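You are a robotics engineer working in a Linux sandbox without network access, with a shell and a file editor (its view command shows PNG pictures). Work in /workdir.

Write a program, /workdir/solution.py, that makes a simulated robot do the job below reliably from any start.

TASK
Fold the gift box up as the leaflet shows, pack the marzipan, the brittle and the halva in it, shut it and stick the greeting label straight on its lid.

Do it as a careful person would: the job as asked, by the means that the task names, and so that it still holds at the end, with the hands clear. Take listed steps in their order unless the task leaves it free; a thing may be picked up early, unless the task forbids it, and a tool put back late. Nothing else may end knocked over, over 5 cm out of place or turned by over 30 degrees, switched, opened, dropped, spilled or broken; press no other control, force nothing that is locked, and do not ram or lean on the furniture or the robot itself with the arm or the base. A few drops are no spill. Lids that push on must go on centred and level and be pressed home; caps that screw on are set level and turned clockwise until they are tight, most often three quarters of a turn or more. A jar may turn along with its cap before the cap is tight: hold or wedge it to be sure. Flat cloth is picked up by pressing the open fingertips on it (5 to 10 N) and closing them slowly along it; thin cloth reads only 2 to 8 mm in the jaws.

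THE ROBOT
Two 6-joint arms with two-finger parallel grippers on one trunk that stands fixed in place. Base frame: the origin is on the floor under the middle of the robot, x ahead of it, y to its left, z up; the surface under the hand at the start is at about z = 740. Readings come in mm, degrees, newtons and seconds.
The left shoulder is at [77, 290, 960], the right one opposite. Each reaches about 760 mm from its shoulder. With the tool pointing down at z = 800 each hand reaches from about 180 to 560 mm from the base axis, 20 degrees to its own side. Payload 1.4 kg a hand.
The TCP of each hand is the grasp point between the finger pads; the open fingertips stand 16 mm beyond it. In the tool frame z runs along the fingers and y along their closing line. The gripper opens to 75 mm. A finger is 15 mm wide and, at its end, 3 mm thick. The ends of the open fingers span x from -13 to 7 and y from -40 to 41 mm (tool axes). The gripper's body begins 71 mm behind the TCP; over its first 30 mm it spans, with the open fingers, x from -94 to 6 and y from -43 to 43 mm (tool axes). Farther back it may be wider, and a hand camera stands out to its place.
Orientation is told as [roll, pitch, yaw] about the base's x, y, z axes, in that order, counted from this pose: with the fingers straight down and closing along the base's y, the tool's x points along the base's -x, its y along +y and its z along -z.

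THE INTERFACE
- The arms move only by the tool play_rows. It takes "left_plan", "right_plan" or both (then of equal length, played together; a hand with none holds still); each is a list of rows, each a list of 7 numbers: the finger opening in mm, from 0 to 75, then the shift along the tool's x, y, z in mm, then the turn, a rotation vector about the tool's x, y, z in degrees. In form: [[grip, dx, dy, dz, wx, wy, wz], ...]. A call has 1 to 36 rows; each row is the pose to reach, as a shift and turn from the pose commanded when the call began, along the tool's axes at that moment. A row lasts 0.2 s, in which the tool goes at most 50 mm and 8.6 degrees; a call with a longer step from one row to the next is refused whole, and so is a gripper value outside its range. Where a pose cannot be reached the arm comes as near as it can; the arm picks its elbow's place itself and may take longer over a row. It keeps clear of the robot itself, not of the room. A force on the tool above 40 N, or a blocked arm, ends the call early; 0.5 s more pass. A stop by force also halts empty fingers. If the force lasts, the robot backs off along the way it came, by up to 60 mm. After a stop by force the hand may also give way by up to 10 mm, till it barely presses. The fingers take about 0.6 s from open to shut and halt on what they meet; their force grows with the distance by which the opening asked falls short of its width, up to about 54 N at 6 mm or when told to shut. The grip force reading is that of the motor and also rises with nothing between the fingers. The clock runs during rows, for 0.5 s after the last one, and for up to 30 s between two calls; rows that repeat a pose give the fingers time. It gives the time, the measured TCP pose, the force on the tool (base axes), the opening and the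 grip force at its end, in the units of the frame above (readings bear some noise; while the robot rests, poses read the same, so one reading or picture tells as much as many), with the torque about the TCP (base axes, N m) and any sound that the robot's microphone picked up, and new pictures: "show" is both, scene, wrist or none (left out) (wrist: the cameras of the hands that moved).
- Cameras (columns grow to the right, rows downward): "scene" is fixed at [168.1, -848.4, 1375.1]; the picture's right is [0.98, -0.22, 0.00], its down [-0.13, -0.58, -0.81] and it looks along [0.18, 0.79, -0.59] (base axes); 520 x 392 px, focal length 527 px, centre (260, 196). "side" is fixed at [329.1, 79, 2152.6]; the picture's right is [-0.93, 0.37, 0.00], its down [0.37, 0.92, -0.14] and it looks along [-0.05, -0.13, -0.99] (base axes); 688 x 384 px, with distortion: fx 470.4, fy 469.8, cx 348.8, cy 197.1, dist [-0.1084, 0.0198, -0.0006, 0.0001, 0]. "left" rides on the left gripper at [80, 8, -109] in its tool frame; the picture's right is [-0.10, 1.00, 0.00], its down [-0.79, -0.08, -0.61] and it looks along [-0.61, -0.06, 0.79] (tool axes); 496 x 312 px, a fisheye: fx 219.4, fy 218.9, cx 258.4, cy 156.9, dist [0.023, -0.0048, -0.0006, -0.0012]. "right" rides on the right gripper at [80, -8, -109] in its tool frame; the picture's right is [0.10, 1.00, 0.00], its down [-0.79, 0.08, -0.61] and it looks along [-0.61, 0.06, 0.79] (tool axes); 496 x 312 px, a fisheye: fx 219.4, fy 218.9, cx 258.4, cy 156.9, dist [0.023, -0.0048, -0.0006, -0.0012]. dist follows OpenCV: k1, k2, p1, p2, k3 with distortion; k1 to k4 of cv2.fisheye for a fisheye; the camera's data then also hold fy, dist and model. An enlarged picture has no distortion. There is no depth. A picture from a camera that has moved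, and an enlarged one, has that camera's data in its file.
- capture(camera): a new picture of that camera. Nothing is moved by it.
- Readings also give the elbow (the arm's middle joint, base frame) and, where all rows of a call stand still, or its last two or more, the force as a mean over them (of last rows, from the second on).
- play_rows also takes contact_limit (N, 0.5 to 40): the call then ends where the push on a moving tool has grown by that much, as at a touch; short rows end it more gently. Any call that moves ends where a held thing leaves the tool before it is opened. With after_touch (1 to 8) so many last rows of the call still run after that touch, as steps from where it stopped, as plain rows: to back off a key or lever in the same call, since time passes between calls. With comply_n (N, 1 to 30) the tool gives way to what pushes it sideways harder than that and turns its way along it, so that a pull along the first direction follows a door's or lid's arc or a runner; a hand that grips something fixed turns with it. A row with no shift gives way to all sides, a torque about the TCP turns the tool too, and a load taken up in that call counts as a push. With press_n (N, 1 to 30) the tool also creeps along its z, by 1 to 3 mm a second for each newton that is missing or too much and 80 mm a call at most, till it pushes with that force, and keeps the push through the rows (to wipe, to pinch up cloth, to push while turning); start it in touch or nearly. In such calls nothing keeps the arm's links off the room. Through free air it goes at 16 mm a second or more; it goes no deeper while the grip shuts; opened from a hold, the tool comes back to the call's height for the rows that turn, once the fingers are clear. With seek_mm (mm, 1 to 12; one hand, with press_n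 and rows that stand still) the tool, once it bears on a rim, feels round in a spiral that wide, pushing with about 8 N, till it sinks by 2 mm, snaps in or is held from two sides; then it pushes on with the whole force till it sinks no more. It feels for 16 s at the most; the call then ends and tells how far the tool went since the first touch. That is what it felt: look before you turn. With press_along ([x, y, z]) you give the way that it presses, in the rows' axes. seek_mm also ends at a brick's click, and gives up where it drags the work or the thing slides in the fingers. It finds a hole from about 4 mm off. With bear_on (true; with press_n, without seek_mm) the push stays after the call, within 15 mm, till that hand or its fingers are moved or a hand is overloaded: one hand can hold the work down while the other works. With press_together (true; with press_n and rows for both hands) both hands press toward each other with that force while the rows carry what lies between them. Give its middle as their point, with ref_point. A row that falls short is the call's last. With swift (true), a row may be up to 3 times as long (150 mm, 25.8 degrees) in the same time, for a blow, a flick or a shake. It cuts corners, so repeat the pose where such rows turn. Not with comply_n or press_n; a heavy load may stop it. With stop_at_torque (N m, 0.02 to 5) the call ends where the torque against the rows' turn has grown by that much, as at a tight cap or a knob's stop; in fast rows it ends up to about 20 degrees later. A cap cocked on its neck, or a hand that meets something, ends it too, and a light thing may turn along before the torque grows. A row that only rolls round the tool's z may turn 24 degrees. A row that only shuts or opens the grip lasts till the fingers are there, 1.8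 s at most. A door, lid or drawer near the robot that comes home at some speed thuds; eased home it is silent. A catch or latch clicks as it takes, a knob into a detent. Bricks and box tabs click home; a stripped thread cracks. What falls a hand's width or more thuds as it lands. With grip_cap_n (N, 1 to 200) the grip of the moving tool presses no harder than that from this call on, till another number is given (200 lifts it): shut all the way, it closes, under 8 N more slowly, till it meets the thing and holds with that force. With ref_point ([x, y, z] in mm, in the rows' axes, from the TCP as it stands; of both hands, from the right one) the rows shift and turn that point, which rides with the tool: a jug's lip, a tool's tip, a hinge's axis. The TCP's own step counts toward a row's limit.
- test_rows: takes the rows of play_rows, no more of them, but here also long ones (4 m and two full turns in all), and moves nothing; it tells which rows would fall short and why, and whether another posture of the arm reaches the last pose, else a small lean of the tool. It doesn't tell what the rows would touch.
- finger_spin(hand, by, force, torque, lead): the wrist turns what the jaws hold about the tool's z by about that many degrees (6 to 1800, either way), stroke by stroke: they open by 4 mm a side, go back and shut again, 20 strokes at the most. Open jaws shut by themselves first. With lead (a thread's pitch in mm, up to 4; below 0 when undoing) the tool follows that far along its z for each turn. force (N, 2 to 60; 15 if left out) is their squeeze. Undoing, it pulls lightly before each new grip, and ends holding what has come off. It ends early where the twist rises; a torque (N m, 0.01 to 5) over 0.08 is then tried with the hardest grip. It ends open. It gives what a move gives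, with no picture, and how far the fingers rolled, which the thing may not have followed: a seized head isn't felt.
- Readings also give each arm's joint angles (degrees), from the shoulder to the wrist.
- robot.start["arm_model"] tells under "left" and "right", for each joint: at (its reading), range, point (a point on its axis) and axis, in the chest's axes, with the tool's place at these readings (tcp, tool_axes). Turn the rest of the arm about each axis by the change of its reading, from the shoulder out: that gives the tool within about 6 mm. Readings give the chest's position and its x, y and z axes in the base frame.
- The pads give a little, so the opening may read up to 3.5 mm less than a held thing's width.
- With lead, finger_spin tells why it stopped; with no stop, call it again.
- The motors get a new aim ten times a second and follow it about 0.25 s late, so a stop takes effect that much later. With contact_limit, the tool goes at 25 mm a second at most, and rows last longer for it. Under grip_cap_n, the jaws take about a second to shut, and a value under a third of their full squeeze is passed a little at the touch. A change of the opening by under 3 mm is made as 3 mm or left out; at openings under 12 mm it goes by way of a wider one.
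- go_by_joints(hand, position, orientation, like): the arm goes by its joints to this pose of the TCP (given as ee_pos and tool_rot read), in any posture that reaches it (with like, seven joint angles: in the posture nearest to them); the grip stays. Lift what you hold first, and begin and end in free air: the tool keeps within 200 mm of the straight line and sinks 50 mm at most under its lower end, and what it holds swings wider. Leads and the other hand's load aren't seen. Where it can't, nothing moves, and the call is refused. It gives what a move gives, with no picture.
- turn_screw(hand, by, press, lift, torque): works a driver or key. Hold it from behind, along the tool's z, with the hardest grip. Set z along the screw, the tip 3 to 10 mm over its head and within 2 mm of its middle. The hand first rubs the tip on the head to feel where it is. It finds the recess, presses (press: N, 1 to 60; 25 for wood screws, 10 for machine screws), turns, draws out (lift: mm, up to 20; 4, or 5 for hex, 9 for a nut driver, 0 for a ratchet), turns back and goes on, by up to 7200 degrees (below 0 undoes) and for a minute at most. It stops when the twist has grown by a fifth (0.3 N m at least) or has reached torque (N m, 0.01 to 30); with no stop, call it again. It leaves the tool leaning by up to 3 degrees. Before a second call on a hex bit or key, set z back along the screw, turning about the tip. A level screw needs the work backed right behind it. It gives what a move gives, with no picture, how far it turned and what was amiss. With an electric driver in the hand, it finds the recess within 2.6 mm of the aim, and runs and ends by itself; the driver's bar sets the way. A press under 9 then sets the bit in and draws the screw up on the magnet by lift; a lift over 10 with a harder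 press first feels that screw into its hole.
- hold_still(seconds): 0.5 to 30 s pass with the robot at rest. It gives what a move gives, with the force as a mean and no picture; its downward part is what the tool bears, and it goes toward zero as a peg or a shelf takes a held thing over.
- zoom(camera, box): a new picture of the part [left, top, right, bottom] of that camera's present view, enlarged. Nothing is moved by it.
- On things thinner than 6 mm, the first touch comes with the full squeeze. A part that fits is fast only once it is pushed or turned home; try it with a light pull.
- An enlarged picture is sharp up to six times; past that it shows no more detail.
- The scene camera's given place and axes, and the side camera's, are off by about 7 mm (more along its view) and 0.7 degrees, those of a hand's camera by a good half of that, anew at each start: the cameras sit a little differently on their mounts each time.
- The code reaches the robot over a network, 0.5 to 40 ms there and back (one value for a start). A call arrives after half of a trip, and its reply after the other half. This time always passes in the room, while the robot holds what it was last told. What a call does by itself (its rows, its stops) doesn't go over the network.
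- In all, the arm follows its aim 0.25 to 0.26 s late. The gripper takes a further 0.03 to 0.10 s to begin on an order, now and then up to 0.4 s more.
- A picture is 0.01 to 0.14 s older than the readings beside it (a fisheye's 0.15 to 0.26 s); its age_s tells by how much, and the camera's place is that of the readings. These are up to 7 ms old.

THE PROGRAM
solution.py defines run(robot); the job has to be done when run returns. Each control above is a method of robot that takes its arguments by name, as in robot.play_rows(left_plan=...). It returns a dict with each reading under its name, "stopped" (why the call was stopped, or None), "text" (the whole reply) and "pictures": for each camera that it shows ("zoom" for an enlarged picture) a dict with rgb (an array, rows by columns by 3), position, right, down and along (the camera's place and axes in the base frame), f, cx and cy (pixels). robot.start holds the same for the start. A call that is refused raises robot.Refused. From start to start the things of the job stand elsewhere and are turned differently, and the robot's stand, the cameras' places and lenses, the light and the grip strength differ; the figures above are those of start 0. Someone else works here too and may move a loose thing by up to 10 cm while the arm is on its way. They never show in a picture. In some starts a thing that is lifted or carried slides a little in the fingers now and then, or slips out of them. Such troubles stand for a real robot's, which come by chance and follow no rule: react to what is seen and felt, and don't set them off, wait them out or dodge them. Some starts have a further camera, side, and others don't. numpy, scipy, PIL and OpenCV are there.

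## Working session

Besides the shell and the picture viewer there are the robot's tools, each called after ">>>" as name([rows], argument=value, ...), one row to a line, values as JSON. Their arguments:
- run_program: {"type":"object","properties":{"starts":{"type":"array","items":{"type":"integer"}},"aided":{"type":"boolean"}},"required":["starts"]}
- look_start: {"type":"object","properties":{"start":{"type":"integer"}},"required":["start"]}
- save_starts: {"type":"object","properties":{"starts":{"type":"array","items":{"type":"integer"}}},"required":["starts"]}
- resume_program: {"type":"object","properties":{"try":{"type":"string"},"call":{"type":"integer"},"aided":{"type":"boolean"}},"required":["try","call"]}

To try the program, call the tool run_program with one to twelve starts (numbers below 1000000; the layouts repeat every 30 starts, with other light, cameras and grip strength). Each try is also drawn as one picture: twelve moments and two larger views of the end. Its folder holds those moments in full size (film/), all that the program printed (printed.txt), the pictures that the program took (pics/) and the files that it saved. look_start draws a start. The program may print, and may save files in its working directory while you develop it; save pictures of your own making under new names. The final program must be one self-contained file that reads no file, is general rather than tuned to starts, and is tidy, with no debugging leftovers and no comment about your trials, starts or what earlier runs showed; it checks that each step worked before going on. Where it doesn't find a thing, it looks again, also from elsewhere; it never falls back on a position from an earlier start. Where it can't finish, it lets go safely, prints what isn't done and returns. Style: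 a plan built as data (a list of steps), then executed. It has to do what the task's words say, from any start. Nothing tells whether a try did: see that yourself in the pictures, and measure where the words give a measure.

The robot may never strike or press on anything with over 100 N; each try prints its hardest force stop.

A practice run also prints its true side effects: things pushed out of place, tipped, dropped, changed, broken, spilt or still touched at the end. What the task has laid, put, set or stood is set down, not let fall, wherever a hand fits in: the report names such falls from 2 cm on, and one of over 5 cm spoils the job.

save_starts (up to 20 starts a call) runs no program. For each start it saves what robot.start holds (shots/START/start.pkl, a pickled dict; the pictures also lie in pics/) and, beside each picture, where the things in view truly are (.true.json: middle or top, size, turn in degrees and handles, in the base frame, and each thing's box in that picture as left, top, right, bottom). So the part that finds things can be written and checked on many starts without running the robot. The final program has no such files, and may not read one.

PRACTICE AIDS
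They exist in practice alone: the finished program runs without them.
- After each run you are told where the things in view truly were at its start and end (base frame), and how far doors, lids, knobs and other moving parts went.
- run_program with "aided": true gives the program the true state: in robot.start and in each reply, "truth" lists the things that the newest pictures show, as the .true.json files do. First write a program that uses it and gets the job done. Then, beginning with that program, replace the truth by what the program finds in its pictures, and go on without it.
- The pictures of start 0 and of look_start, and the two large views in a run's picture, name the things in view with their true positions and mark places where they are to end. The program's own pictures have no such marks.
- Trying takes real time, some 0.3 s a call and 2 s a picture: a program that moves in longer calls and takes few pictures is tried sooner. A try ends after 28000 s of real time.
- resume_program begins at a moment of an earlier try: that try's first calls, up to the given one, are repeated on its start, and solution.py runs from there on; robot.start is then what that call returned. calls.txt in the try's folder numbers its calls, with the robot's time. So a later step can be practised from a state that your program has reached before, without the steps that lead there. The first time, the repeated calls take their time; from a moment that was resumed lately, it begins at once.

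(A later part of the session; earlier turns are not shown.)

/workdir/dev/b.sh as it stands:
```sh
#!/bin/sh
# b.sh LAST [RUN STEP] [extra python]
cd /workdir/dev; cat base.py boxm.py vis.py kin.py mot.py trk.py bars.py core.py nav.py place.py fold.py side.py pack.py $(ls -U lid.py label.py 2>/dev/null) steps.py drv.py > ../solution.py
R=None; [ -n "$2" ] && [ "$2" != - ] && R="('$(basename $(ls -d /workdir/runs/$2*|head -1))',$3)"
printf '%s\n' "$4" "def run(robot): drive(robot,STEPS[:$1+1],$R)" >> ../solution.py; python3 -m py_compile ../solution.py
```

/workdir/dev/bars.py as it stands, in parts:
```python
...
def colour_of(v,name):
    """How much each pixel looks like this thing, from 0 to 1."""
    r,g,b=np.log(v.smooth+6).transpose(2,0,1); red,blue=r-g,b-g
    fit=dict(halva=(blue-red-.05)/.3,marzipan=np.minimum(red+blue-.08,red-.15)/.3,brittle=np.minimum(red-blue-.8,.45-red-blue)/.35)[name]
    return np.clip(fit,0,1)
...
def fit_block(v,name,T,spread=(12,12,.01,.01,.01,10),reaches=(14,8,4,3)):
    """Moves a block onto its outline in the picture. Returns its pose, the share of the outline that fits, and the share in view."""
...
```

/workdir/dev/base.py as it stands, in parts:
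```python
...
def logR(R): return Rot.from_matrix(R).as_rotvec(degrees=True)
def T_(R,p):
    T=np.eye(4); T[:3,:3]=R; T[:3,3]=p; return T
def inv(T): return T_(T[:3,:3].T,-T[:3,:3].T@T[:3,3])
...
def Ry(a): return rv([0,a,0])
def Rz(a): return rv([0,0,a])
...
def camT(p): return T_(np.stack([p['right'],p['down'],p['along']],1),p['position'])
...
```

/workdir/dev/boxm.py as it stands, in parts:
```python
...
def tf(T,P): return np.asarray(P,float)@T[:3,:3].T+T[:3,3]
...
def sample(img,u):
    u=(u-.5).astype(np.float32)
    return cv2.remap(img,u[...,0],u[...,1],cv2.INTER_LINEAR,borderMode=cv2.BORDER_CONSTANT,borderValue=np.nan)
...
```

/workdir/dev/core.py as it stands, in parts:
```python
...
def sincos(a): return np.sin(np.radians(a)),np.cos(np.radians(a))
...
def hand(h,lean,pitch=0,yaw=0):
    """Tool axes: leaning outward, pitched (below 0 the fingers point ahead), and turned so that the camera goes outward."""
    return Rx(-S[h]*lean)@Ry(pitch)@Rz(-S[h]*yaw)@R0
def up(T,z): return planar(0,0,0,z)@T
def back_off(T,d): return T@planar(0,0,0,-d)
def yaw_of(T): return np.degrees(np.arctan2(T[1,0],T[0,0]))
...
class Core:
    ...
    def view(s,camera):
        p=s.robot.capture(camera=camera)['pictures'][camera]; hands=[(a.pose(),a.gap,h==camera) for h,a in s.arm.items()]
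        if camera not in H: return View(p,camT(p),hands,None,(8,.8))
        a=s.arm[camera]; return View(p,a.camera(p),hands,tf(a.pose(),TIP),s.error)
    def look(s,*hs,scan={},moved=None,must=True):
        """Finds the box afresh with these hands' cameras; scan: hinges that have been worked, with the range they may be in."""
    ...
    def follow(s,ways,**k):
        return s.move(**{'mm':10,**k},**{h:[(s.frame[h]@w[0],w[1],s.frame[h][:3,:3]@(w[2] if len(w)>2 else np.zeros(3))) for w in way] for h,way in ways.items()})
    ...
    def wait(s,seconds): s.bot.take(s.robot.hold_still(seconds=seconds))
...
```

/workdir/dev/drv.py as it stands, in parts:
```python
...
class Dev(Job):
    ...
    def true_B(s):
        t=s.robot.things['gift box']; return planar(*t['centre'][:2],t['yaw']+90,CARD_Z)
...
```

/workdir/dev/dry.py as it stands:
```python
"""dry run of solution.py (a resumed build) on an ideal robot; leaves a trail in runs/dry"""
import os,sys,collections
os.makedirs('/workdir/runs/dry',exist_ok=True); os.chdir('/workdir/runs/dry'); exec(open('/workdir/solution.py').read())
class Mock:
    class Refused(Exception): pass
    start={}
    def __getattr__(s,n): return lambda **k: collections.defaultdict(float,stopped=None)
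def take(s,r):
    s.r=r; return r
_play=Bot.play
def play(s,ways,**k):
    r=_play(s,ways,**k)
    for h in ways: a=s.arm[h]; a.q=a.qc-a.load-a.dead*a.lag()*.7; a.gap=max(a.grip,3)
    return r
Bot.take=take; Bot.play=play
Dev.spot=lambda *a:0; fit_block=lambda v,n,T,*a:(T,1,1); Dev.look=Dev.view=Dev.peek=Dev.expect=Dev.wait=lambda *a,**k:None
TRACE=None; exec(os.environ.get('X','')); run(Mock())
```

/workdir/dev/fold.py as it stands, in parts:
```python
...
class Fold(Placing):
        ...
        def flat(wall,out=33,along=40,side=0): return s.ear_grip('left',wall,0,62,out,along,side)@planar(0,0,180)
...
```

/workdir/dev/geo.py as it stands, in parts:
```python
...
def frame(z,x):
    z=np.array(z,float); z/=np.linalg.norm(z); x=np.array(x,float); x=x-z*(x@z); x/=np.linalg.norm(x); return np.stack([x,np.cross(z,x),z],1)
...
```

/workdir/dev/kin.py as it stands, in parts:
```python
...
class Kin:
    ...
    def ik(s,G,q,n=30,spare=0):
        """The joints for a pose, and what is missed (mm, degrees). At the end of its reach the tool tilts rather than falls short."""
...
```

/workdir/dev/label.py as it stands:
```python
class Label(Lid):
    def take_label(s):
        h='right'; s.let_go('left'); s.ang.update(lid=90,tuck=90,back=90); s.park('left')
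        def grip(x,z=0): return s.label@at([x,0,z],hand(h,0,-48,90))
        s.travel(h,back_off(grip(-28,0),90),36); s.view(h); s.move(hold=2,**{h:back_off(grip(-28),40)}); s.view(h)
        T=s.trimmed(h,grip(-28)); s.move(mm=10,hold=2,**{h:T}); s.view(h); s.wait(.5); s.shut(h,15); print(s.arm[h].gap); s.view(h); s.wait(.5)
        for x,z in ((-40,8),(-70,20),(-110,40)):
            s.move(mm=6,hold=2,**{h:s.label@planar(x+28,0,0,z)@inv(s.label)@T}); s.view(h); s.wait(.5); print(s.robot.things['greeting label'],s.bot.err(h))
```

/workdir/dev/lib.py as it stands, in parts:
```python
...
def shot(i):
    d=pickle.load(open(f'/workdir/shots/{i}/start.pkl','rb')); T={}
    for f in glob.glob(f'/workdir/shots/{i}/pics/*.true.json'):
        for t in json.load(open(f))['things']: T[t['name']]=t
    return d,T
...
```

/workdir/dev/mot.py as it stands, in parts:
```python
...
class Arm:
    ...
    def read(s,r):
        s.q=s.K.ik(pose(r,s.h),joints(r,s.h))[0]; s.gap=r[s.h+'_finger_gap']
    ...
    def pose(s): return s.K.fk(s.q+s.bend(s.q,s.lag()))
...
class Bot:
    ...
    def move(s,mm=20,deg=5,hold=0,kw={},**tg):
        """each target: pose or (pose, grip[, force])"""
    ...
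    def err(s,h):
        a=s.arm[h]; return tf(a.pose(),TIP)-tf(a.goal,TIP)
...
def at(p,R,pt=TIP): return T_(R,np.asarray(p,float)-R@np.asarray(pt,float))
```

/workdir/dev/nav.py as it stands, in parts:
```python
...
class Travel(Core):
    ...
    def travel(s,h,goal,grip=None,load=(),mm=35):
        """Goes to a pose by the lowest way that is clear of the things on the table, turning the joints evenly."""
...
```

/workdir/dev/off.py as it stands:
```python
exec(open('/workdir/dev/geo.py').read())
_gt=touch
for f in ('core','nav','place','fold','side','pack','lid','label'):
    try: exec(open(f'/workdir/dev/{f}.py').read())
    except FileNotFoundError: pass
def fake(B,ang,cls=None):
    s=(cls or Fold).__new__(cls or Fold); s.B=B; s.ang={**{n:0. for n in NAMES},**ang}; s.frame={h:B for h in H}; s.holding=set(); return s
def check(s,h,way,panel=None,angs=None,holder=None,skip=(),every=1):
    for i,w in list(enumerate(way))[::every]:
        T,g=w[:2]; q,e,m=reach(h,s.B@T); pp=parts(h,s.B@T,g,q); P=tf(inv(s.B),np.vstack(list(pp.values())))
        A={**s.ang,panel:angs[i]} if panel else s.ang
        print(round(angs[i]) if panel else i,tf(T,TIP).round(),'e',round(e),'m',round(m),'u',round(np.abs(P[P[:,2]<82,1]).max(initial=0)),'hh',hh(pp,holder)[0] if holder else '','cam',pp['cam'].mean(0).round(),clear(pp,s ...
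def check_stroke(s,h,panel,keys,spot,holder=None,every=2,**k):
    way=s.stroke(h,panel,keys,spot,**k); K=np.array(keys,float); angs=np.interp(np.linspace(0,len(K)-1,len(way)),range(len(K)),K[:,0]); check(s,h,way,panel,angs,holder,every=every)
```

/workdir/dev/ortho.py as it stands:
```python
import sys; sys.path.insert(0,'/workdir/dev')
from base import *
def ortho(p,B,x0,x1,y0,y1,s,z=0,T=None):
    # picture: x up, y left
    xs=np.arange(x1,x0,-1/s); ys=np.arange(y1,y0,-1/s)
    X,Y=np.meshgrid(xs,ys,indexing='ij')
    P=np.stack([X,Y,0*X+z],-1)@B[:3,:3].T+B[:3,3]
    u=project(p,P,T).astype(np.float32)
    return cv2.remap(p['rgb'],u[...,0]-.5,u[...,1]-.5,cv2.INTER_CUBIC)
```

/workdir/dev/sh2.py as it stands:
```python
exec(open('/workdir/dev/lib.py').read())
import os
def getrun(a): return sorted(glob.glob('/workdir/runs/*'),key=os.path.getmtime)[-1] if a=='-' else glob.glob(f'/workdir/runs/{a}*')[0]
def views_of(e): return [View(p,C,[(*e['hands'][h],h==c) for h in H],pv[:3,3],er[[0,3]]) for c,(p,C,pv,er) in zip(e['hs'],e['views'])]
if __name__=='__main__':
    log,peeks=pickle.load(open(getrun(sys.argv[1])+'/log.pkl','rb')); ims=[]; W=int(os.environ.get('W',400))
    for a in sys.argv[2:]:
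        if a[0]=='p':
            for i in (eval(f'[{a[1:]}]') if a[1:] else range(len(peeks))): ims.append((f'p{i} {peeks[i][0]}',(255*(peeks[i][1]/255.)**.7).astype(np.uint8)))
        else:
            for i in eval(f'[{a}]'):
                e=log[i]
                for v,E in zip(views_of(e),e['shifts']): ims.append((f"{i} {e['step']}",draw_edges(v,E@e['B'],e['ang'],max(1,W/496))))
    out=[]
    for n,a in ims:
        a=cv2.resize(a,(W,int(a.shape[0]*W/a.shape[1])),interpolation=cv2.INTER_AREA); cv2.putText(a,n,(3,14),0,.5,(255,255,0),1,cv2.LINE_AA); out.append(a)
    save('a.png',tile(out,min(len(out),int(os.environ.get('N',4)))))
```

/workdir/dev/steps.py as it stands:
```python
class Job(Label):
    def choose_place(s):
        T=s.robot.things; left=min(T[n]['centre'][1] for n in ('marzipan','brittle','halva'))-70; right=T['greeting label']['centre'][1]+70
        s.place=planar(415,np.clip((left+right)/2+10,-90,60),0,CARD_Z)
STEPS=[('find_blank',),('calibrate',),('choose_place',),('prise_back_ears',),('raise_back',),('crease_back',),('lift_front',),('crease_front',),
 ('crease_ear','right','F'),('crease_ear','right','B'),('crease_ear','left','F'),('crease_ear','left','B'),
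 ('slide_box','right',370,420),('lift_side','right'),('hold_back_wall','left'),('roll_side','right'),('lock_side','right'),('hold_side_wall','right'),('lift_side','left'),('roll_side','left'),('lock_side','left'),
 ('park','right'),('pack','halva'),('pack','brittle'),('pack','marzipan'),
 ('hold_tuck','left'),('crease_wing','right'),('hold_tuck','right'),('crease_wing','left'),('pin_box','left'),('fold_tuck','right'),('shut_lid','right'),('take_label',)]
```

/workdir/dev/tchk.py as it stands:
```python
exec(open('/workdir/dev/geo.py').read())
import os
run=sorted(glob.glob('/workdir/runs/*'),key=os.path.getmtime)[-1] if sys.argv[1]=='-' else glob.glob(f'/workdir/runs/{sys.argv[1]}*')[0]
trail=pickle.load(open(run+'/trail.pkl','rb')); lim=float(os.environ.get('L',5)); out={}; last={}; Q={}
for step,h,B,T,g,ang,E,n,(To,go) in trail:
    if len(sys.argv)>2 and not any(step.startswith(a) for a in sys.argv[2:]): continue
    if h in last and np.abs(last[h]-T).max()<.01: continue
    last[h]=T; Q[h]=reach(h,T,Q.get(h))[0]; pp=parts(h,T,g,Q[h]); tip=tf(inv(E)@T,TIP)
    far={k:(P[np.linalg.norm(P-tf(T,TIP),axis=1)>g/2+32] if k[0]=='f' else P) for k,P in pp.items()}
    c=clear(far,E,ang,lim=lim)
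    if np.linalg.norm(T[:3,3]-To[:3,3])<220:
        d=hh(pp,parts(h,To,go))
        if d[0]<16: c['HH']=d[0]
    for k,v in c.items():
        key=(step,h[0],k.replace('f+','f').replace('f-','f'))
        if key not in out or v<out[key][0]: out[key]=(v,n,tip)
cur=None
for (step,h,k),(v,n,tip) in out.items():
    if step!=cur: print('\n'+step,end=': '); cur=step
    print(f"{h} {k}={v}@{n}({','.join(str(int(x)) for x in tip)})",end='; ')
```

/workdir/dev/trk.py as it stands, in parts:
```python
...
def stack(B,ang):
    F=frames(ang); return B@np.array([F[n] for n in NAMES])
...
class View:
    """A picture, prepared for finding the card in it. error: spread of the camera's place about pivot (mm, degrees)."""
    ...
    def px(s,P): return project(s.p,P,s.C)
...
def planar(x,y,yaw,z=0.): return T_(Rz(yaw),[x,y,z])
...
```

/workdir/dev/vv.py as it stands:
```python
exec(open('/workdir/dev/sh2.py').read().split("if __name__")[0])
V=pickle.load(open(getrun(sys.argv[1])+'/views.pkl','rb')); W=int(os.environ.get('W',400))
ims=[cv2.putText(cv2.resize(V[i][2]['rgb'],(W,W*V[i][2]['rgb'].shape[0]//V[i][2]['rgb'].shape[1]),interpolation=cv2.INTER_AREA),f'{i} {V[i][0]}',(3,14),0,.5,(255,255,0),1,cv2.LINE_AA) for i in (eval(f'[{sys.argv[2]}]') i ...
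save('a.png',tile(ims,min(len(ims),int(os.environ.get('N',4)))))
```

View /workdir/v/a.png

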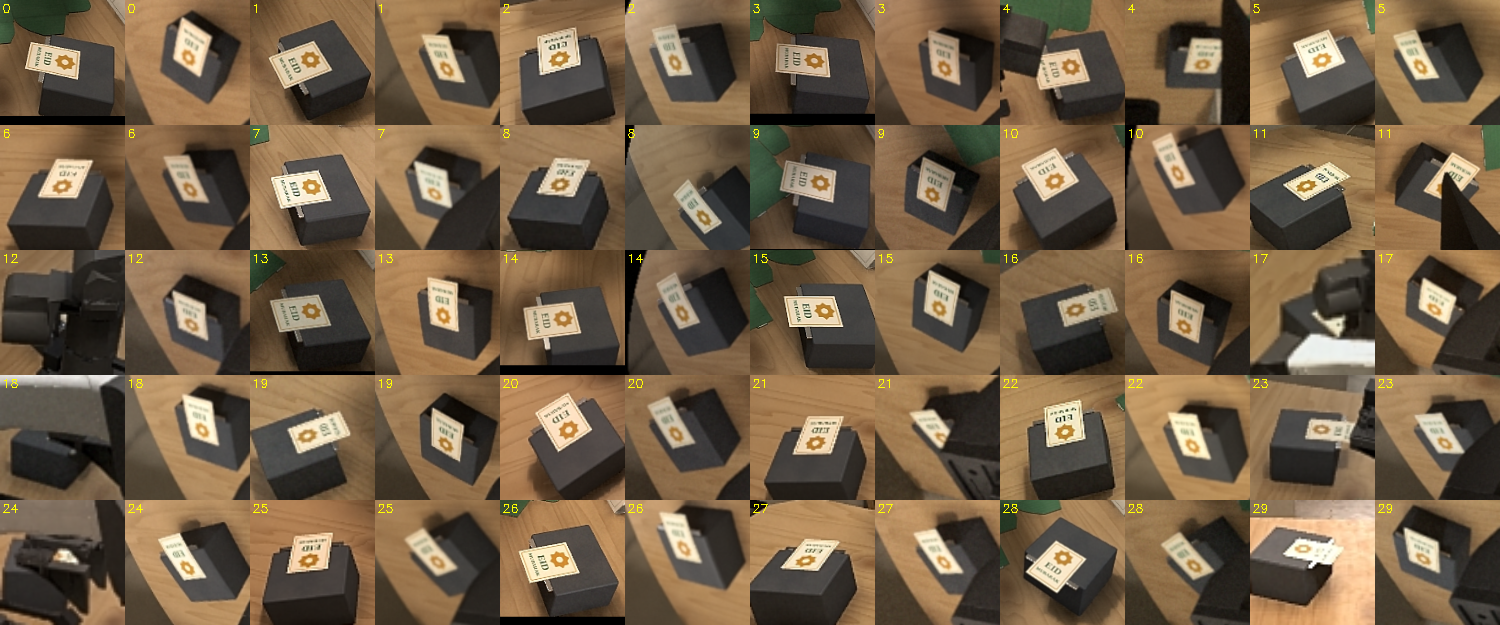

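```bash
cd /workdir; python3 - <<'E'
p='dev/bars.py'; t=open(p).read()
t=t.replace("    fit=dict(halva","    if name=='label': return b/.8\n    fit=dict(halva")
open(p,'w').write(t)
p='dev/label.py'; t=open(p).read()
t=t.replace("class Label(Lid):","LID_TOP=64.6; LID_MIDDLE=1.8\nclass Label(Lid):")
t+='''    def stick_label(s):
        h='right'; depth=9; free=85-depth
        def held(tilt,rise,back=0):
            """The hand with the label's far end this high over its place."""
            return at([LID_MIDDLE+42.5-free*sincos(tilt)[1]-back,0,LID_TOP+rise+free*sincos(tilt)[0]],hand(h,0,tilt-86,90))
        for tilt in (15,22,30,38):
            D=inv(s.arm[h].cmd)@s.frame[h]@at([-33,0,68],hand(h,0,tilt-86,90))
            r=s.robot.test_rows(right_plan=[[0,*map(float,D[:3,3]),*map(float,logR(D[:3,:3]))]]); print(tilt,r['text'][:400])
        print(list(r)); tilt=38
        s.travel(h,s.frame[h]@held(tilt,40),0,[np.array([(0,0,90.)])]); s.travel('left',s.frame['left']@at([5,100,125],hand('left',20,0,80)),0)
        T=s.frame[h]@held(tilt,10); F=s.frame[h]
        for _ in range(4):
            s.move(mm=10,hold=2,**{h:F@held(tilt,10)}); s.look('left'); v=s.view('left')
            want=at([LID_MIDDLE+42.5,0,LID_TOP+10],Ry(tilt),[42.5,0,0])
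            L,share,shown=fit_block(v,'label',s.frame['left']@want,(8,8,6,4,6,5),(18,12,8,4,3)); L=inv(s.frame['left'])@L
            end=tf(L,[42.5,0,0]); off=planar(*end[:2],np.degrees(np.arctan2(-L[0,1],L[1,1])),end[2])@inv(planar(LID_MIDDLE+42.5,0,0,LID_TOP+10))
            t=s.robot.things['greeting label']; D=inv(s.true_B())@planar(*t['centre'][:2],t['yaw']+90,t['centre'][2])
            print(f'{share:.2f} {shown:.2f}',L[:3,3],logR(L[:3,:3]),'true',D[:3,3],yaw_of(D),t['tilt'])
            if np.linalg.norm(end-[LID_MIDDLE+42.5,0,LID_TOP+10])<2 and abs(yaw_of(off))<1: break
            F=F@inv(off)
        s.wait(.5)
        def laid(a): return at([LID_MIDDLE+42.5-free*sincos(a)[1]*(1-((tilt-a)/170)**2),0,LID_TOP+free*sincos(a)[0]],hand(h,0,tilt-86,90))
        s.move(mm=5,hold=2,**{h:[F@laid(a) for a in (tilt,30,22)]}); s.wait(.5); print(s.robot.things['greeting label'])
        s.move(mm=5,hold=2,**{h:[F@laid(a) for a in (15,6)]}); s.wait(.5); print(s.robot.things['greeting label'])
        P=at([15,14,LID_TOP],hand('left',35,0,90)); s.follow({'left':[(up(P,25),0),(P,0),(P,0,[0,0,-7])]},hold=3); s.wait(.5); print(s.robot.things['greeting label'])
        s.move(hold=3,kw=dict(grip_cap_n=200),**{h:(F@laid(6),8)}); s.wait(.5)
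        for x,z in ((-10,0),(-25,0),(-60,30)):
            s.move(mm=4,hold=2,**{h:(F@planar(x,0,0,z)@laid(6),8)}); s.wait(.5); print(s.robot.things['greeting label'],s.bot.err(h))
'''
open(p,'w').write(t)
p='dev/steps.py'; t=open(p).read()
t=t.replace("('take_label',)","('take_label',),('stick_label',)"); open(p,'w').write(t)
E
dev/b.sh 33 087 32 "WATCH=('lid',); WPEEK=dict(cam='scene',size=110,at=(0,0,80))"; X="Mock.test_rows=lambda *a,**k:dict(text='')" python3 dev/dry.py | cut -c1-150 | grep -v '^2[5-9]\|^3\|^{'; L=8 python3 dev/tchk.py dry
```

```text
15 
22 
['text']
1.00 1.00 [ 10.8   0.  100.8] [ 0. 38.  0.] true [  10.1 -342.6   90.5] -17.999999999999996 46
```

>>> resume_program(try="087_start7", call=605, aided=true)

```text
start 7: the program ran to its end; ended at 870 s after 48 calls; force stops 0; side effects: eid box lid is still touched; picture: runs/088_start7/film.png
truly, at the start (base frame, mm): gift box middle [317.0, -31.0, 741.0], turned -97.0 degrees; marzipan middle [570.0, 432.0, 757.0], turned 165.0 degrees; gift box inside top [321.0, -31.0, 743.0], turned -97.0 degrees; brittle middle [555.0, 351.0, 756.0], turned 169.0 degrees; halva middle [539.0, 271.0, 757.0], turned 173.0 degrees; greeting label middle [469.0, -362.0, 815.0], turned -106.0 degrees; gift box front wall middle [225.0, -19.0, 741.0], turned to 0.0 degrees (shut 90.0, open 0.0); gift box right front ear middle [211.0, -140.0, 741.0], turned to -0.0 degrees (shut 90.0, open 0.0); gift box right outer wall middle [301.0, -160.0, 741.0], turned to 0.0 degrees (shut 90.0, open 0.0); gift box right wall top middle [296.0, -194.0, 741.0], turned to 0.0 degrees (shut 90.0, open 0.0); gift box back wall middle [410.0, -43.0, 741.0], turned to -0.0 degrees (shut 90.0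, open 0.0); gift box right back ear middle [393.0, -164.0, 741.0], turned to 0.0 degrees (shut 90.0, open 0.0); gift box left front ear middle [242.0, 102.0, 741.0], turned to -0.0 degrees (shut 90.0, open 0.0); gift box right inner wall middle [292.0, -228.0, 741.0], turned to 0.0 degrees (shut 90.0, open 0.0); gift box left outer wall middle [334.0, 98.0, 741.0], turned to 0.0 degrees (shut 90.0, open 0.0); gift box left wall top middle [339.0, 133.0, 741.0], turned to 0.0 degrees (shut 90.0, open 0.0)
truly, at the end (base frame, mm): greeting label middle [376.0, -5.0, 805.0], turned -88.0 degrees; gift box lid middle [365.0, 5.0, 802.0], turned to 91.3 degrees (shut 90.0, open 0.0); gift box left wall top middle [362.0, 100.0, 804.0], turned to 92.9 degrees (shut 90.0, open 0.0); gift box back wall middle [426.0, 6.0, 773.0], turned to 90.9 degrees (shut 90.0, open 0.0); gift box left lid wing middle [363.0, 92.0, 779.0], turned to 89.0 degrees (shut 90.0, open 0.0); gift box left inner wall middle [362.0, 96.0, 773.0], turned to 86.4 degrees (shut 90.0, open 0.0); gift box front wall middle [303.0, 3.0, 773.0], turned to 89.4 degrees (shut 90.0, open 0.0); gift box tuck flap middle [306.0, 3.0, 772.0], turned to 88.3 degrees (shut 90.0, open 0.0); gift box left outer wall middle [362.0, 103.0, 773.0], turned to 89.6 degrees (shut 90.0, open 0.0); gift box left front ear middle [328.0, 99.0, 772.0], turned to 89.5 degrees (shut 90.0, open 0.0); gift box right lid wing middle [368.0, -83.0, 779.0], turned to 89.1 degrees (shut 90.0, open 0.0); gift box right wall top middle [367.0, -91.0, 805.0], turned to 83.8 degrees (shut 90.0, open 0.0); gift box right inner wall middle [367.0, -87.0, 774.0], turned to 95.5 degrees (shut 90.0, open 0.0); gift box right outer wall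 middle [368.0, -94.0, 773.0], turned to 89.6 degrees (shut 90.0, open 0.0); sweets board middle [555.0, 351.0, 744.0], turned 169.0 degrees; gift box leaflet middle [765.0, -20.0, 873.0], turned -90.0 degrees
truly, parts that move: gift box front wall turns from 90 (shut) to 0 (open) degrees: 0 at the start, 0 to 89.4 on the way, 89.4 at the end; gift box right front ear turns from 90 (shut) to 0 (open) degrees: -0 at the start, -0 to -0 on the way, -0 at the end; gift box right outer wall turns from 90 (shut) to 0 (open) degrees: 0 at the start, 0 to 89.6 on the way, 89.6 at the end; gift box right wall top turns from 90 (shut) to 0 (open) degrees: 0 at the start, 0 to 83.9 on the way, 83.8 at the end; gift box back wall turns from 90 (shut) to 0 (open) degrees: -0 at the start, -0 to 91.2 on the way, 90.9 at the end; gift box right back ear turns from 90 (shut) to 0 (open) degrees: 0 at the start, 0 to 0 on the way, 0 at the end; gift box left front ear turns from 90 (shut) to 0 (open) degrees: -0 at the start, -0 to 89.5 on the way, 89.5 at the end; gift box right inner wall turns from 90 (shut) to 0 (open) degrees: 0 at the start, 0 to 95.5 on the way, 95.5 at the end
15 right hand would fall short: row 1 (row 1: the arm would meet the robot's body; short by 65.0 mm and 6.0 degrees; no clear posture reaches the last pose from here; it does with the tool turned by [-3.0, 10.0, -10.0] degrees about the base axes)
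22 right hand would fall short: row 1 (row 1: the arm would meet the robot's body; short by 12.0 mm and 1.0 degrees; no clear posture reaches the last pose from here; it does with the tool turned by [-5.0, 10.0, -10.0] degrees about the base axes)
30 every row is in reach
38 every row is in reach
['stopped', 'text', 'every row is in reach', 'truth', 'pictures']
  look#0 l 353 0.84 d7,-5,-0 topL=83(93) innerR=85(96) outerR=84(90)
0.00 0.00 [ 10.8   0.  100.8] [ 0. 38.  0.] true [16.7 -8.6 93.5] -1.23944558149644e-16 43
   held 363,3,2  lid=91 e-1,-1,-3 e-0,-2,-2
   held 363,3,2  lid=91 e-1,-1,-3 e-0,-2,-4
{'name': 'greeting label', 'centre': [379.0, -5.0, 820.0], 'size': [60.0, 85.0, 0.0], 'yaw': -88.0, 'tilt': 16, 'foot_top_z': [806.0, 834.0]}
   held 363,3,2  lid=91 e-1,-2,-2 e2,-1,5
{'name': 'greeting label', 'centre': [379.0, -5.0, 812.0], 'size': [60.0, 85.0, 0.0], 'yaw': -88.0, 'tilt': 2, 'foot_top_z': [804.0, 821.0]}
   held 363,3,2  lid=91 e-4,6,-3 e2,-2,5
{'name': 'greeting label', 'centre': [379.0, -5.0, 812.0], 'size': [60.0, 85.0, 0.0], 'yaw': -88.0, 'tilt': 2, 'foot_top_z': [804.0, 821.0]}
   held 363,3,2  lid=91 e-4,6,-3 e-0,-2,-2
   held 363,3,2  lid=91 e-4,6,-3 e-1,-3,-5
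{'name': 'greeting label', 'centre': [376.0, -5.0, 805.0], 'size': [60.0, 85.0, 0.0], 'yaw': -88.0, 'tilt': 2, 'foot_top_z': [804.0, 806.0]} [-0.7 -3.  -4.9]
   held 363,3,2  lid=91 e-4,6,-3 e0,-3,-5
{'name': 'greeting label', 'centre': [376.0, -5.0, 805.0], 'size': [60.0, 85.0, 0.0], 'yaw': -88.0, 'tilt': 2, 'foot_top_z': [804.0, 806.0]} [ 0.3 -2.9 -4.8]
   held 363,3,2  lid=91 e-4,6,-3 e-0,-2,-5
{'name': 'greeting label', 'centre': [376.0, -5.0, 805.0], 'size': [60.0, 85.0, 0.0], 'yaw': -88.0, 'tilt': 2, 'foot_top_z': [804.0, 806.0]} [-0.2 -1.9 -4.7]
33 stick_label @ 653 363,3,2,0 EARBL=89 EARFR=90 EARBR=91 back=91 earFL=90 front=89 innerL=86 innerR=96 lid=91 outerL=90 outerR=90 topL=93 topR=84 tuck=88 wingL=89 wingR=89
```

```bash
cd /workdir; N=4 W=496 python3 dev/vv.py 088 1; cp v/a.png v/b.png; W=400 N=4 python3 dev/sh2.py 088 p0,1,2,3,4,5,7 0; python3 - <<'E'
import cv2,numpy as np
a=cv2.imread('/workdir/v/a.png'); print(a.shape)
E
```

```text
(602, 1600, 3)
```

View /workdir/v/a.png

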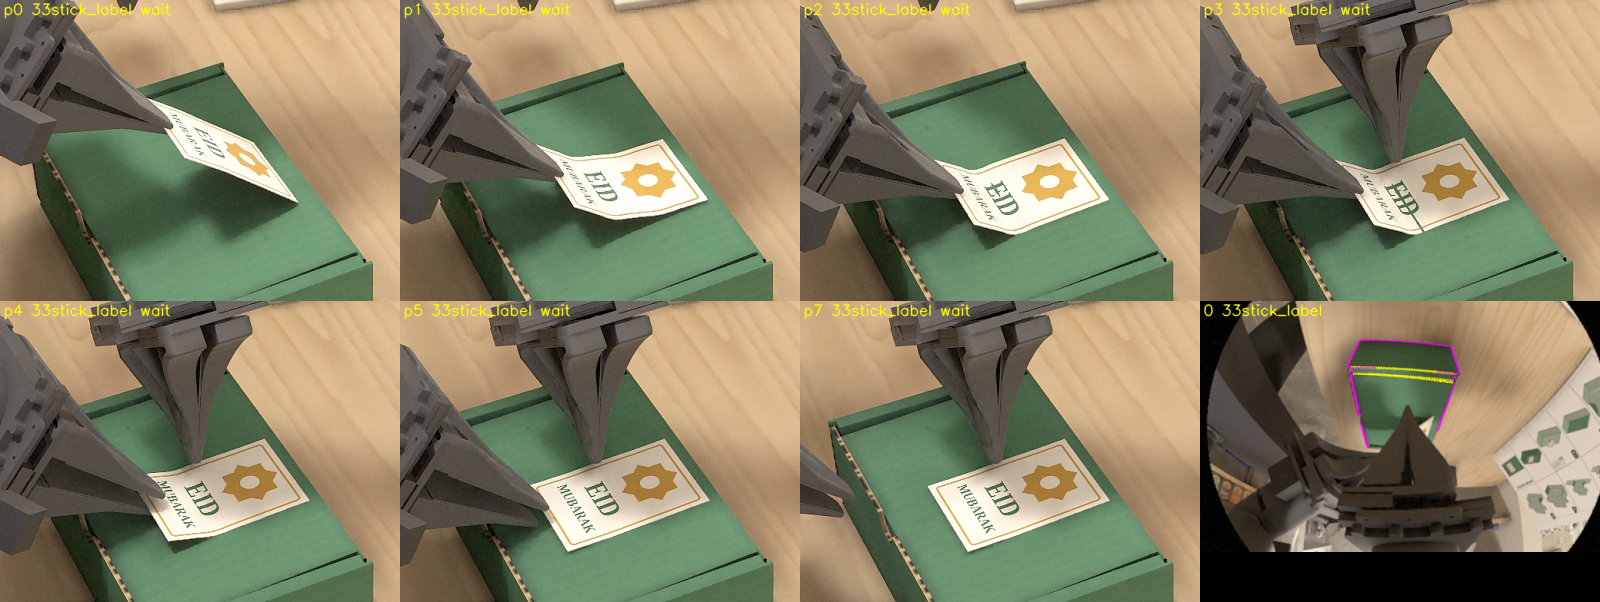

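```bash
cd /workdir; cat > /tmp/ls.py <<'E'
exec(open('/workdir/dev/lib.py').read())
for i in range(30):
    d,T=shot(i); o=''
    for n in ('marzipan','brittle','halva'):
        t=T.get(n); o+=f" {n[0]}:{t['centre'][0]:.0f},{t['centre'][1]:.0f},{t['yaw']:.0f}" if t else ' -'
    print(i,o,end=' |' if i%2==0 else '\n')
E
python3 /tmp/ls.py; cat dev/foot.py dev/plan.py | head -40
```

```text
0  m:240,225,-91 b:322,230,-87 h:404,234,-83 |1  m:504,319,-117 b:580,286,-113 h:655,254,-109
2  m:409,416,-167 b:433,337,-163 h:457,259,-159 |3  m:410,258,89 b:328,255,93 h:246,251,97
4  m:347,191,-75 b:425,217,-71 h:503,244,-67 |5  m:218,426,-143 b:271,364,-139 h:324,302,-135
6  m:520,433,88 b:438,430,92 h:356,426,96 |7  m:570,432,165 b:555,351,169 h:539,271,173
8  m:607,224,82 b:525,230,86 h:443,235,90 |9  m:382,201,37 b:328,263,41 h:275,325,45
10  m:251,321,-135 b:313,267,-131 h:374,212,-127 |11  m:462,385,94 b:381,374,98 h:300,362,102
12  m:439,326,-134 b:501,274,-130 h:564,221,-126 |13  m:285,157,-51 b:345,213,-47 h:405,269,-43
14  m:546,367,127 b:484,313,131 h:423,259,135 |15  m:399,208,31 b:352,276,35 h:305,343,39
16  m:457,222,-10 b:465,304,-6 h:473,385,-2 |17  m:505,296,37 b:451,358,41 h:397,420,45
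18  m:502,339,96 b:421,325,100 h:340,312,104 |19  m:436,293,13 b:412,371,17 h:388,450,21
20  m:515,185,81 b:433,192,85 h:351,199,89 |21  m:442,343,-70 b:517,377,-66 h:592,410,-62
22  m:557,341,153 b:525,266,157 h:493,191,161 |23  m:431,278,-125 b:502,236,-121 h:572,194,-117
24  m:378,258,26 b:337,328,30 h:296,399,34 |25  m:530,301,-23 b:557,379,-19 h:584,456,-15
26  m:234,349,-92 b:316,351,-88 h:398,353,-84 |27  m:519,235,38 b:464,296,42 h:409,357,46
28  m:450,361,-63 b:520,404,-59 h:590,446,-55 |29  m:554,326,-114 b:632,298,-110 h:709,271,-106
exec(open('/workdir/dev/off.py').read())
import os
run=sorted(glob.glob('/workdir/runs/*'),key=os.path.getmtime)[-1] if sys.argv[1]=='-' else glob.glob(f'/workdir/runs/{sys.argv[1]}*')[0]
tr=pickle.load(open(run+'/trail.pkl','rb')); out={}
for st,h,B,T,g in tr: out.setdefault((st,h),[]).append(tf(inv(B),np.vstack(list(parts(h,T,g).values()))))
xs=np.arange(-160,181,40); print('x',xs)
for (st,h),P in out.items():
    P=np.vstack(P)
    for z in ((80,) if h=='right' else (30,10)):
        u=[int(np.abs(P[(P[:,2]<z)&(np.abs(P[:,0]-x)<=20),1]).max(initial=0)) for x in xs]
        if max(u)>170: print(st,h,z,u)
exec(open('/workdir/dev/lib.py').read())
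ims=[]
for i in range(30):
    d,T=shot(i); B=boxT(T); s=.27
    cam=d['pictures'].get('side') or d['pictures']['scene']
    a=ortho(cam,T_(np.eye(3),[0,0,740]),50,850,-580,560,s)
    a=(255*(a/255.)**.7).astype(np.uint8)
    def uv(P): P=np.atleast_2d(P); return np.c_[(560-P[:,1])*s,(850-P[:,0])*s]
    for n,q in PANELS.items(): cv2.polylines(a,[uv(tf(B,np.c_[q['poly'],0*q['poly'][:,0]])).astype(np.int32)],True,(255,0,255))
    def rect(c,yaw,l,w,col): cv2.polylines(a,[uv(np.array(c[:2])+np.array([[l,w],[l,-w],[-l,-w],[-l,w]])/2@Rz(yaw)[:2,:2].T).astype(np.int32)],True,col)
    for n in ('marzipan','brittle','halva'):
        if n in T: rect(T[n]['centre'],T[n]['yaw'],*T[n]['size'][:2],(255,255,0))
    if 'greeting label' in T:
        t=T['greeting label']; y=t['yaw']+90; rect(t['centre'],y,85,60,(255,255,255)); rect(np.array(t['centre'])+Rz(y)@[40,0,0],y,120,118,(255,0,0))
    cv2.circle(a,tuple(int(v) for v in uv([400,0,0])[0]),2,(0,255,255),-1)
    cv2.putText(a,str(i),(3,14),0,.5,(255,255,0),1); ims.append(a)
save('a.png',tile(ims,6))
```

```bash
cd /workdir; cat >> dev/bars.py <<'E'
def find_label(v):
    """The likeliest pose of the bright label on its dark feeder, and how well it fits."""
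    x,y=np.meshgrid(np.arange(150,800,4.),np.arange(-720,0,4.)); grid=np.stack([x,y,0*x+LABEL_Z],-1); u=v.px(grid)
    shown=((grid-v.eye)@v.C[:3,2]>.2*np.linalg.norm(grid-v.eye,axis=2))&(sample(v.free,u)>.9); shown=shown.astype(np.float32)
    light=np.nan_to_num(sample(np.log(v.smooth.mean(2)+10),u))*shown; a,b=np.meshgrid(*[np.arange(-124,125,4.)]*2); best=(-1,)
    def mean(image,mask): return cv2.filter2D(image,-1,(mask/mask.sum()).astype(np.float32),borderType=cv2.BORDER_CONSTANT)
    for yaw in range(-60,61,10):
        si,co=sincos(yaw); along,across=co*a+si*b,np.abs(co*b-si*a)
        label=(np.abs(along)<39)&(across<27); feeder=(along>-14)&(along<92)&(across<53)&((along>47)|(across>34))
        seen=[mean(shown,m)+1e-3 for m in (label,feeder)]; level=[mean(light,m)/n for m,n in zip((label,feeder),seen)]
        rough=[np.sqrt(np.maximum(0,mean(light**2,m)/n-l**2)) for m,n,l in zip((label,feeder),seen,level)]
        score=(level[0]-level[1]-rough[0]-2*rough[1])*seen[0]*seen[1]; k=np.argmax(score)
        best=max(best,(score.flat[k],x.flat[k],y.flat[k],yaw))
    T,share,shown=fit_block(v,'label',planar(*best[1:],LABEL_Z),reaches=(8,5,3,3))
    return T,share*shown*np.clip(best[0]/.4,0,1)
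E
cat > /tmp/lc.py <<'E'
exec(open('/workdir/dev/lib.py').read())
def sincos(a): return np.sin(np.radians(a)),np.cos(np.radians(a))
for i in range(30):
    d,T=shot(i); t=T['greeting label']; F=planar(*t['centre'][:2],t['yaw']+90,815); o=''
    for c in ('scene','right'):
        p=d['pictures'][c]; v=View(p,camT(p),[(pose(d,h),75,h==c) for h in H]); t0=time.time(); L,sc=find_label(v); D=inv(F)@L
        o+=f' {sc:.2f} {D[0,3]:.0f},{D[1,3]:.0f},{np.degrees(np.arctan2(D[1,0],D[0,0])):.0f};'
    print(i,o,end=' |' if i%3<2 else '\n')
print(time.time()-t0)
E
python3 /tmp/lc.py
```

```text
0  0.97 4,-7,1; 0.96 -23,7,-4; |1  1.00 -4,1,1; 1.00 1,27,-3; |2  0.75 1,-2,1; 0.68 -7,-20,1;
3  0.77 1,-3,-0; 0.84 -2,20,0; |4  0.74 10,-14,0; 0.36 -13,18,7; |5  0.77 12,13,0; 0.44 -7,-34,-1;
6  1.00 9,4,-1; 1.00 -4,14,-1; |7  0.76 -5,-5,0; 0.46 5,-2,3; |8  1.00 2,-4,-0; 1.00 54,-1,6;
9  0.70 11,6,1; 0.58 8,-3,2; |10  0.94 -11,-6,-1; 0.93 -30,11,-5; |11  1.00 12,2,-2; 0.20 -12,5,2;
12  0.00 -32,-237,-26; 0.86 11,11,-1; |13  1.00 -5,-3,-0; 1.00 -5,19,-5; |14  0.86 -3,-18,-1; 0.94 -4,-1,-0;
15  1.00 18,-3,0; 0.94 -19,7,-4; |16  1.00 -19,14,-1; 0.50 20,1,1; |17  0.07 -289,37,-25; 0.39 -18,-6,0;
18  0.41 -288,107,-67; 0.33 -32,41,-1; |19  0.92 7,2,-1; 0.97 -9,22,1; |20  0.91 0,13,-0; 1.00 -17,-7,-2;
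21  1.00 21,13,0; 0.00 53,222,-89; |22  0.87 -2,4,0; 0.97 7,14,3; |23  0.07 -10,-12,0; 0.18 2,19,4;
24  0.04 327,70,-55; 0.92 2,6,-0; |25  1.00 5,-3,-0; 0.61 -4,13,-0; |26  0.96 -6,2,0; 0.56 -35,19,-3;
27  1.00 9,-6,0; 0.52 -6,30,-2; |28  1.00 1,2,0; 0.11 6,21,1; |29  0.32 31,-24,-1; 0.71 -11,-22,-2;
0.23877429962158203
```

```bash
cd /workdir; cat > /tmp/lr.py <<'E'
exec(open('/workdir/dev/geo.py').read())
K=KIN['right']
def best(T):
    bearing=np.degrees(np.arctan2(-T[1,3]-300,T[0,3]-60))
    return min((K.ik(T,[15-bearing,45,75,50,90,roll],50,3.5) for roll in (-50,50)),key=lambda t:t[1])[1]
def G(tau,side,b): return Ry(-tau)@hand('right',b,0,side)
B=(-40,-30,-20,-10,0,10,20,30)
for i in (2,5,6,8,10,14,20,25,3,11,17):
    t=shot(i)[1]['greeting label']; F=T_(Rz(t['yaw']+90),t['centre'])
    print(i,*[' '.join(f"{max(best(back_off(F@at([-30,0,0],G(45,side,b)),d)) if 0 else best(F@at([-30,0,0],G(45,side,b))@T_(np.eye(3),[0,0,-d])) for d in (0,70)):.0f}" for b in B)+' |' for side in (90,-90)])
for x,y,ya in ((370,0,0),(370,-70,0),(370,60,0),(370,0,15),(370,0,-15),(370,60,-15),(400,60,-15)):
    F=T_(Rz(ya),[x,y,812]); print(x,y,ya,*[' '.join(f"{max(best(F@at([-30,0,z],G(50,side,b))) for z in (0,60)):.0f}" for b in B)+' |' for side in (90,-90)])
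E
python3 /tmp/lr.py
```

```text
2 0 2 3 4 2 6 9 12 | 4 4 2 0 0 0 0 0 |
5 0 0 1 1 0 3 6 9 | 1 2 1 0 0 0 0 0 |
6 0 0 0 0 0 0 0 2 | 3 0 0 0 0 0 0 0 |
8 4 4 5 8 10 10 10 11 | 0 0 0 0 0 0 0 1 |
10 2 1 2 5 7 9 11 12 | 0 0 0 0 0 0 0 0 |
14 3 4 2 4 7 10 10 11 | 3 0 0 0 0 0 0 0 |
20 0 2 4 6 8 10 12 13 | 0 0 0 0 0 0 0 1 |
25 0 0 0 2 4 6 8 10 | 0 0 0 0 0 0 0 0 |
3 0 0 0 0 0 0 0 2 | 5 2 0 0 0 0 0 0 |
11 0 0 0 0 0 0 0 2 | 10 10 8 5 2 1 2 1 |
17 1 0 0 0 0 0 0 0 | 12 10 8 6 3 1 0 0 |
370 0 0 3 0 0 0 0 0 0 0 | 12 10 9 7 5 3 2 1 |
370 -70 0 0 0 0 0 0 0 0 0 | 11 9 7 5 3 1 0 0 |
370 60 0 5 2 0 0 0 0 0 0 | 12 11 9 8 6 4 3 2 |
370 0 15 0 0 0 0 0 0 0 0 | 8 6 4 2 1 0 0 0 |
370 0 -15 7 4 1 0 0 0 0 0 | 14 13 12 11 9 7 6 4 |
370 60 -15 10 6 3 0 0 0 0 0 | 16 14 12 11 9 8 6 5 |
400 60 -15 17 11 6 0 0 0 0 0 | 15 13 12 10 9 7 6 5 |
```

```bash
cd /workdir; cat > /tmp/lr2.py <<'E'
exec(open('/tmp/lr.py').read().split('B=(-40')[0])
B=(-20,-10,0,10,20,30,40); O=[(side,b) for side in (90,-90) for b in B]
pick={}
for i in range(30):
    t=shot(i)[1]['greeting label']; F=T_(Rz(t['yaw']+90),t['centre'])
    pick[i]=np.array([max(best(F@at([-30,0,0],G(45,side,b))@T_(np.eye(3),[0,0,-d])) for d in (0,50)) for side,b in O])
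for x,y,ya in ((380,0,0),(380,-20,5),(380,-20,10),(380,-40,5),(380,-40,10)):
    F=T_(Rz(ya),[x,y,812]); place=np.array([max(best(F@at([-30,0,z],G(54,side,b))) for z in (0,60)) for side,b in O])
    c={i:np.maximum(p,place) for i,p in pick.items()}
    print(x,y,ya,place.round(),{i:(round(v.min(),1),O[v.argmin()]) for i,v in c.items() if v.min()>.5})
print({i:[O[k] for k in np.argsort(v*10+np.abs([b for _,b in O])*.1+np.array([s<0 for s,_ in O]))[:1]][0] for i,v in c.items()})
E
python3 /tmp/lr2.py
```

```text
380 0 0 [0. 0. 0. 0. 0. 0. 0. 8. 6. 4. 3. 1. 0. 0.] {20: (np.float64(0.5), (-90, 30))}
380 -20 5 [0. 0. 0. 0. 0. 0. 0. 6. 4. 2. 1. 0. 0. 0.] {}
380 -20 10 [0. 0. 0. 0. 0. 0. 0. 5. 3. 1. 0. 0. 0. 0.] {}
380 -40 5 [0. 0. 0. 0. 0. 0. 0. 6. 4. 2. 0. 0. 0. 0.] {}
380 -40 10 [0. 0. 0. 0. 0. 0. 0. 4. 2. 0. 0. 0. 0. 0.] {}
{0: (90, 0), 1: (90, 0), 2: (-90, 10), 3: (90, 0), 4: (90, 0), 5: (-90, 10), 6: (90, 0), 7: (90, 0), 8: (-90, 10), 9: (90, 0), 10: (-90, 10), 11: (90, 0), 12: (90, 0), 13: (90, 0), 14: (-90, 10), 15: (90, 0), 16: (90, 0), 17: (90, 0), 18: (90, 0), 19: (90, 0), 20: (-90, 10), 21: (90, 0), 22: (90, 0), 23: (90, -10), 24: (90, -10), 25: (90, -20), 26: (90, 0), 27: (90, -10), 28: (90, -10), 29: (90, 0)}
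```

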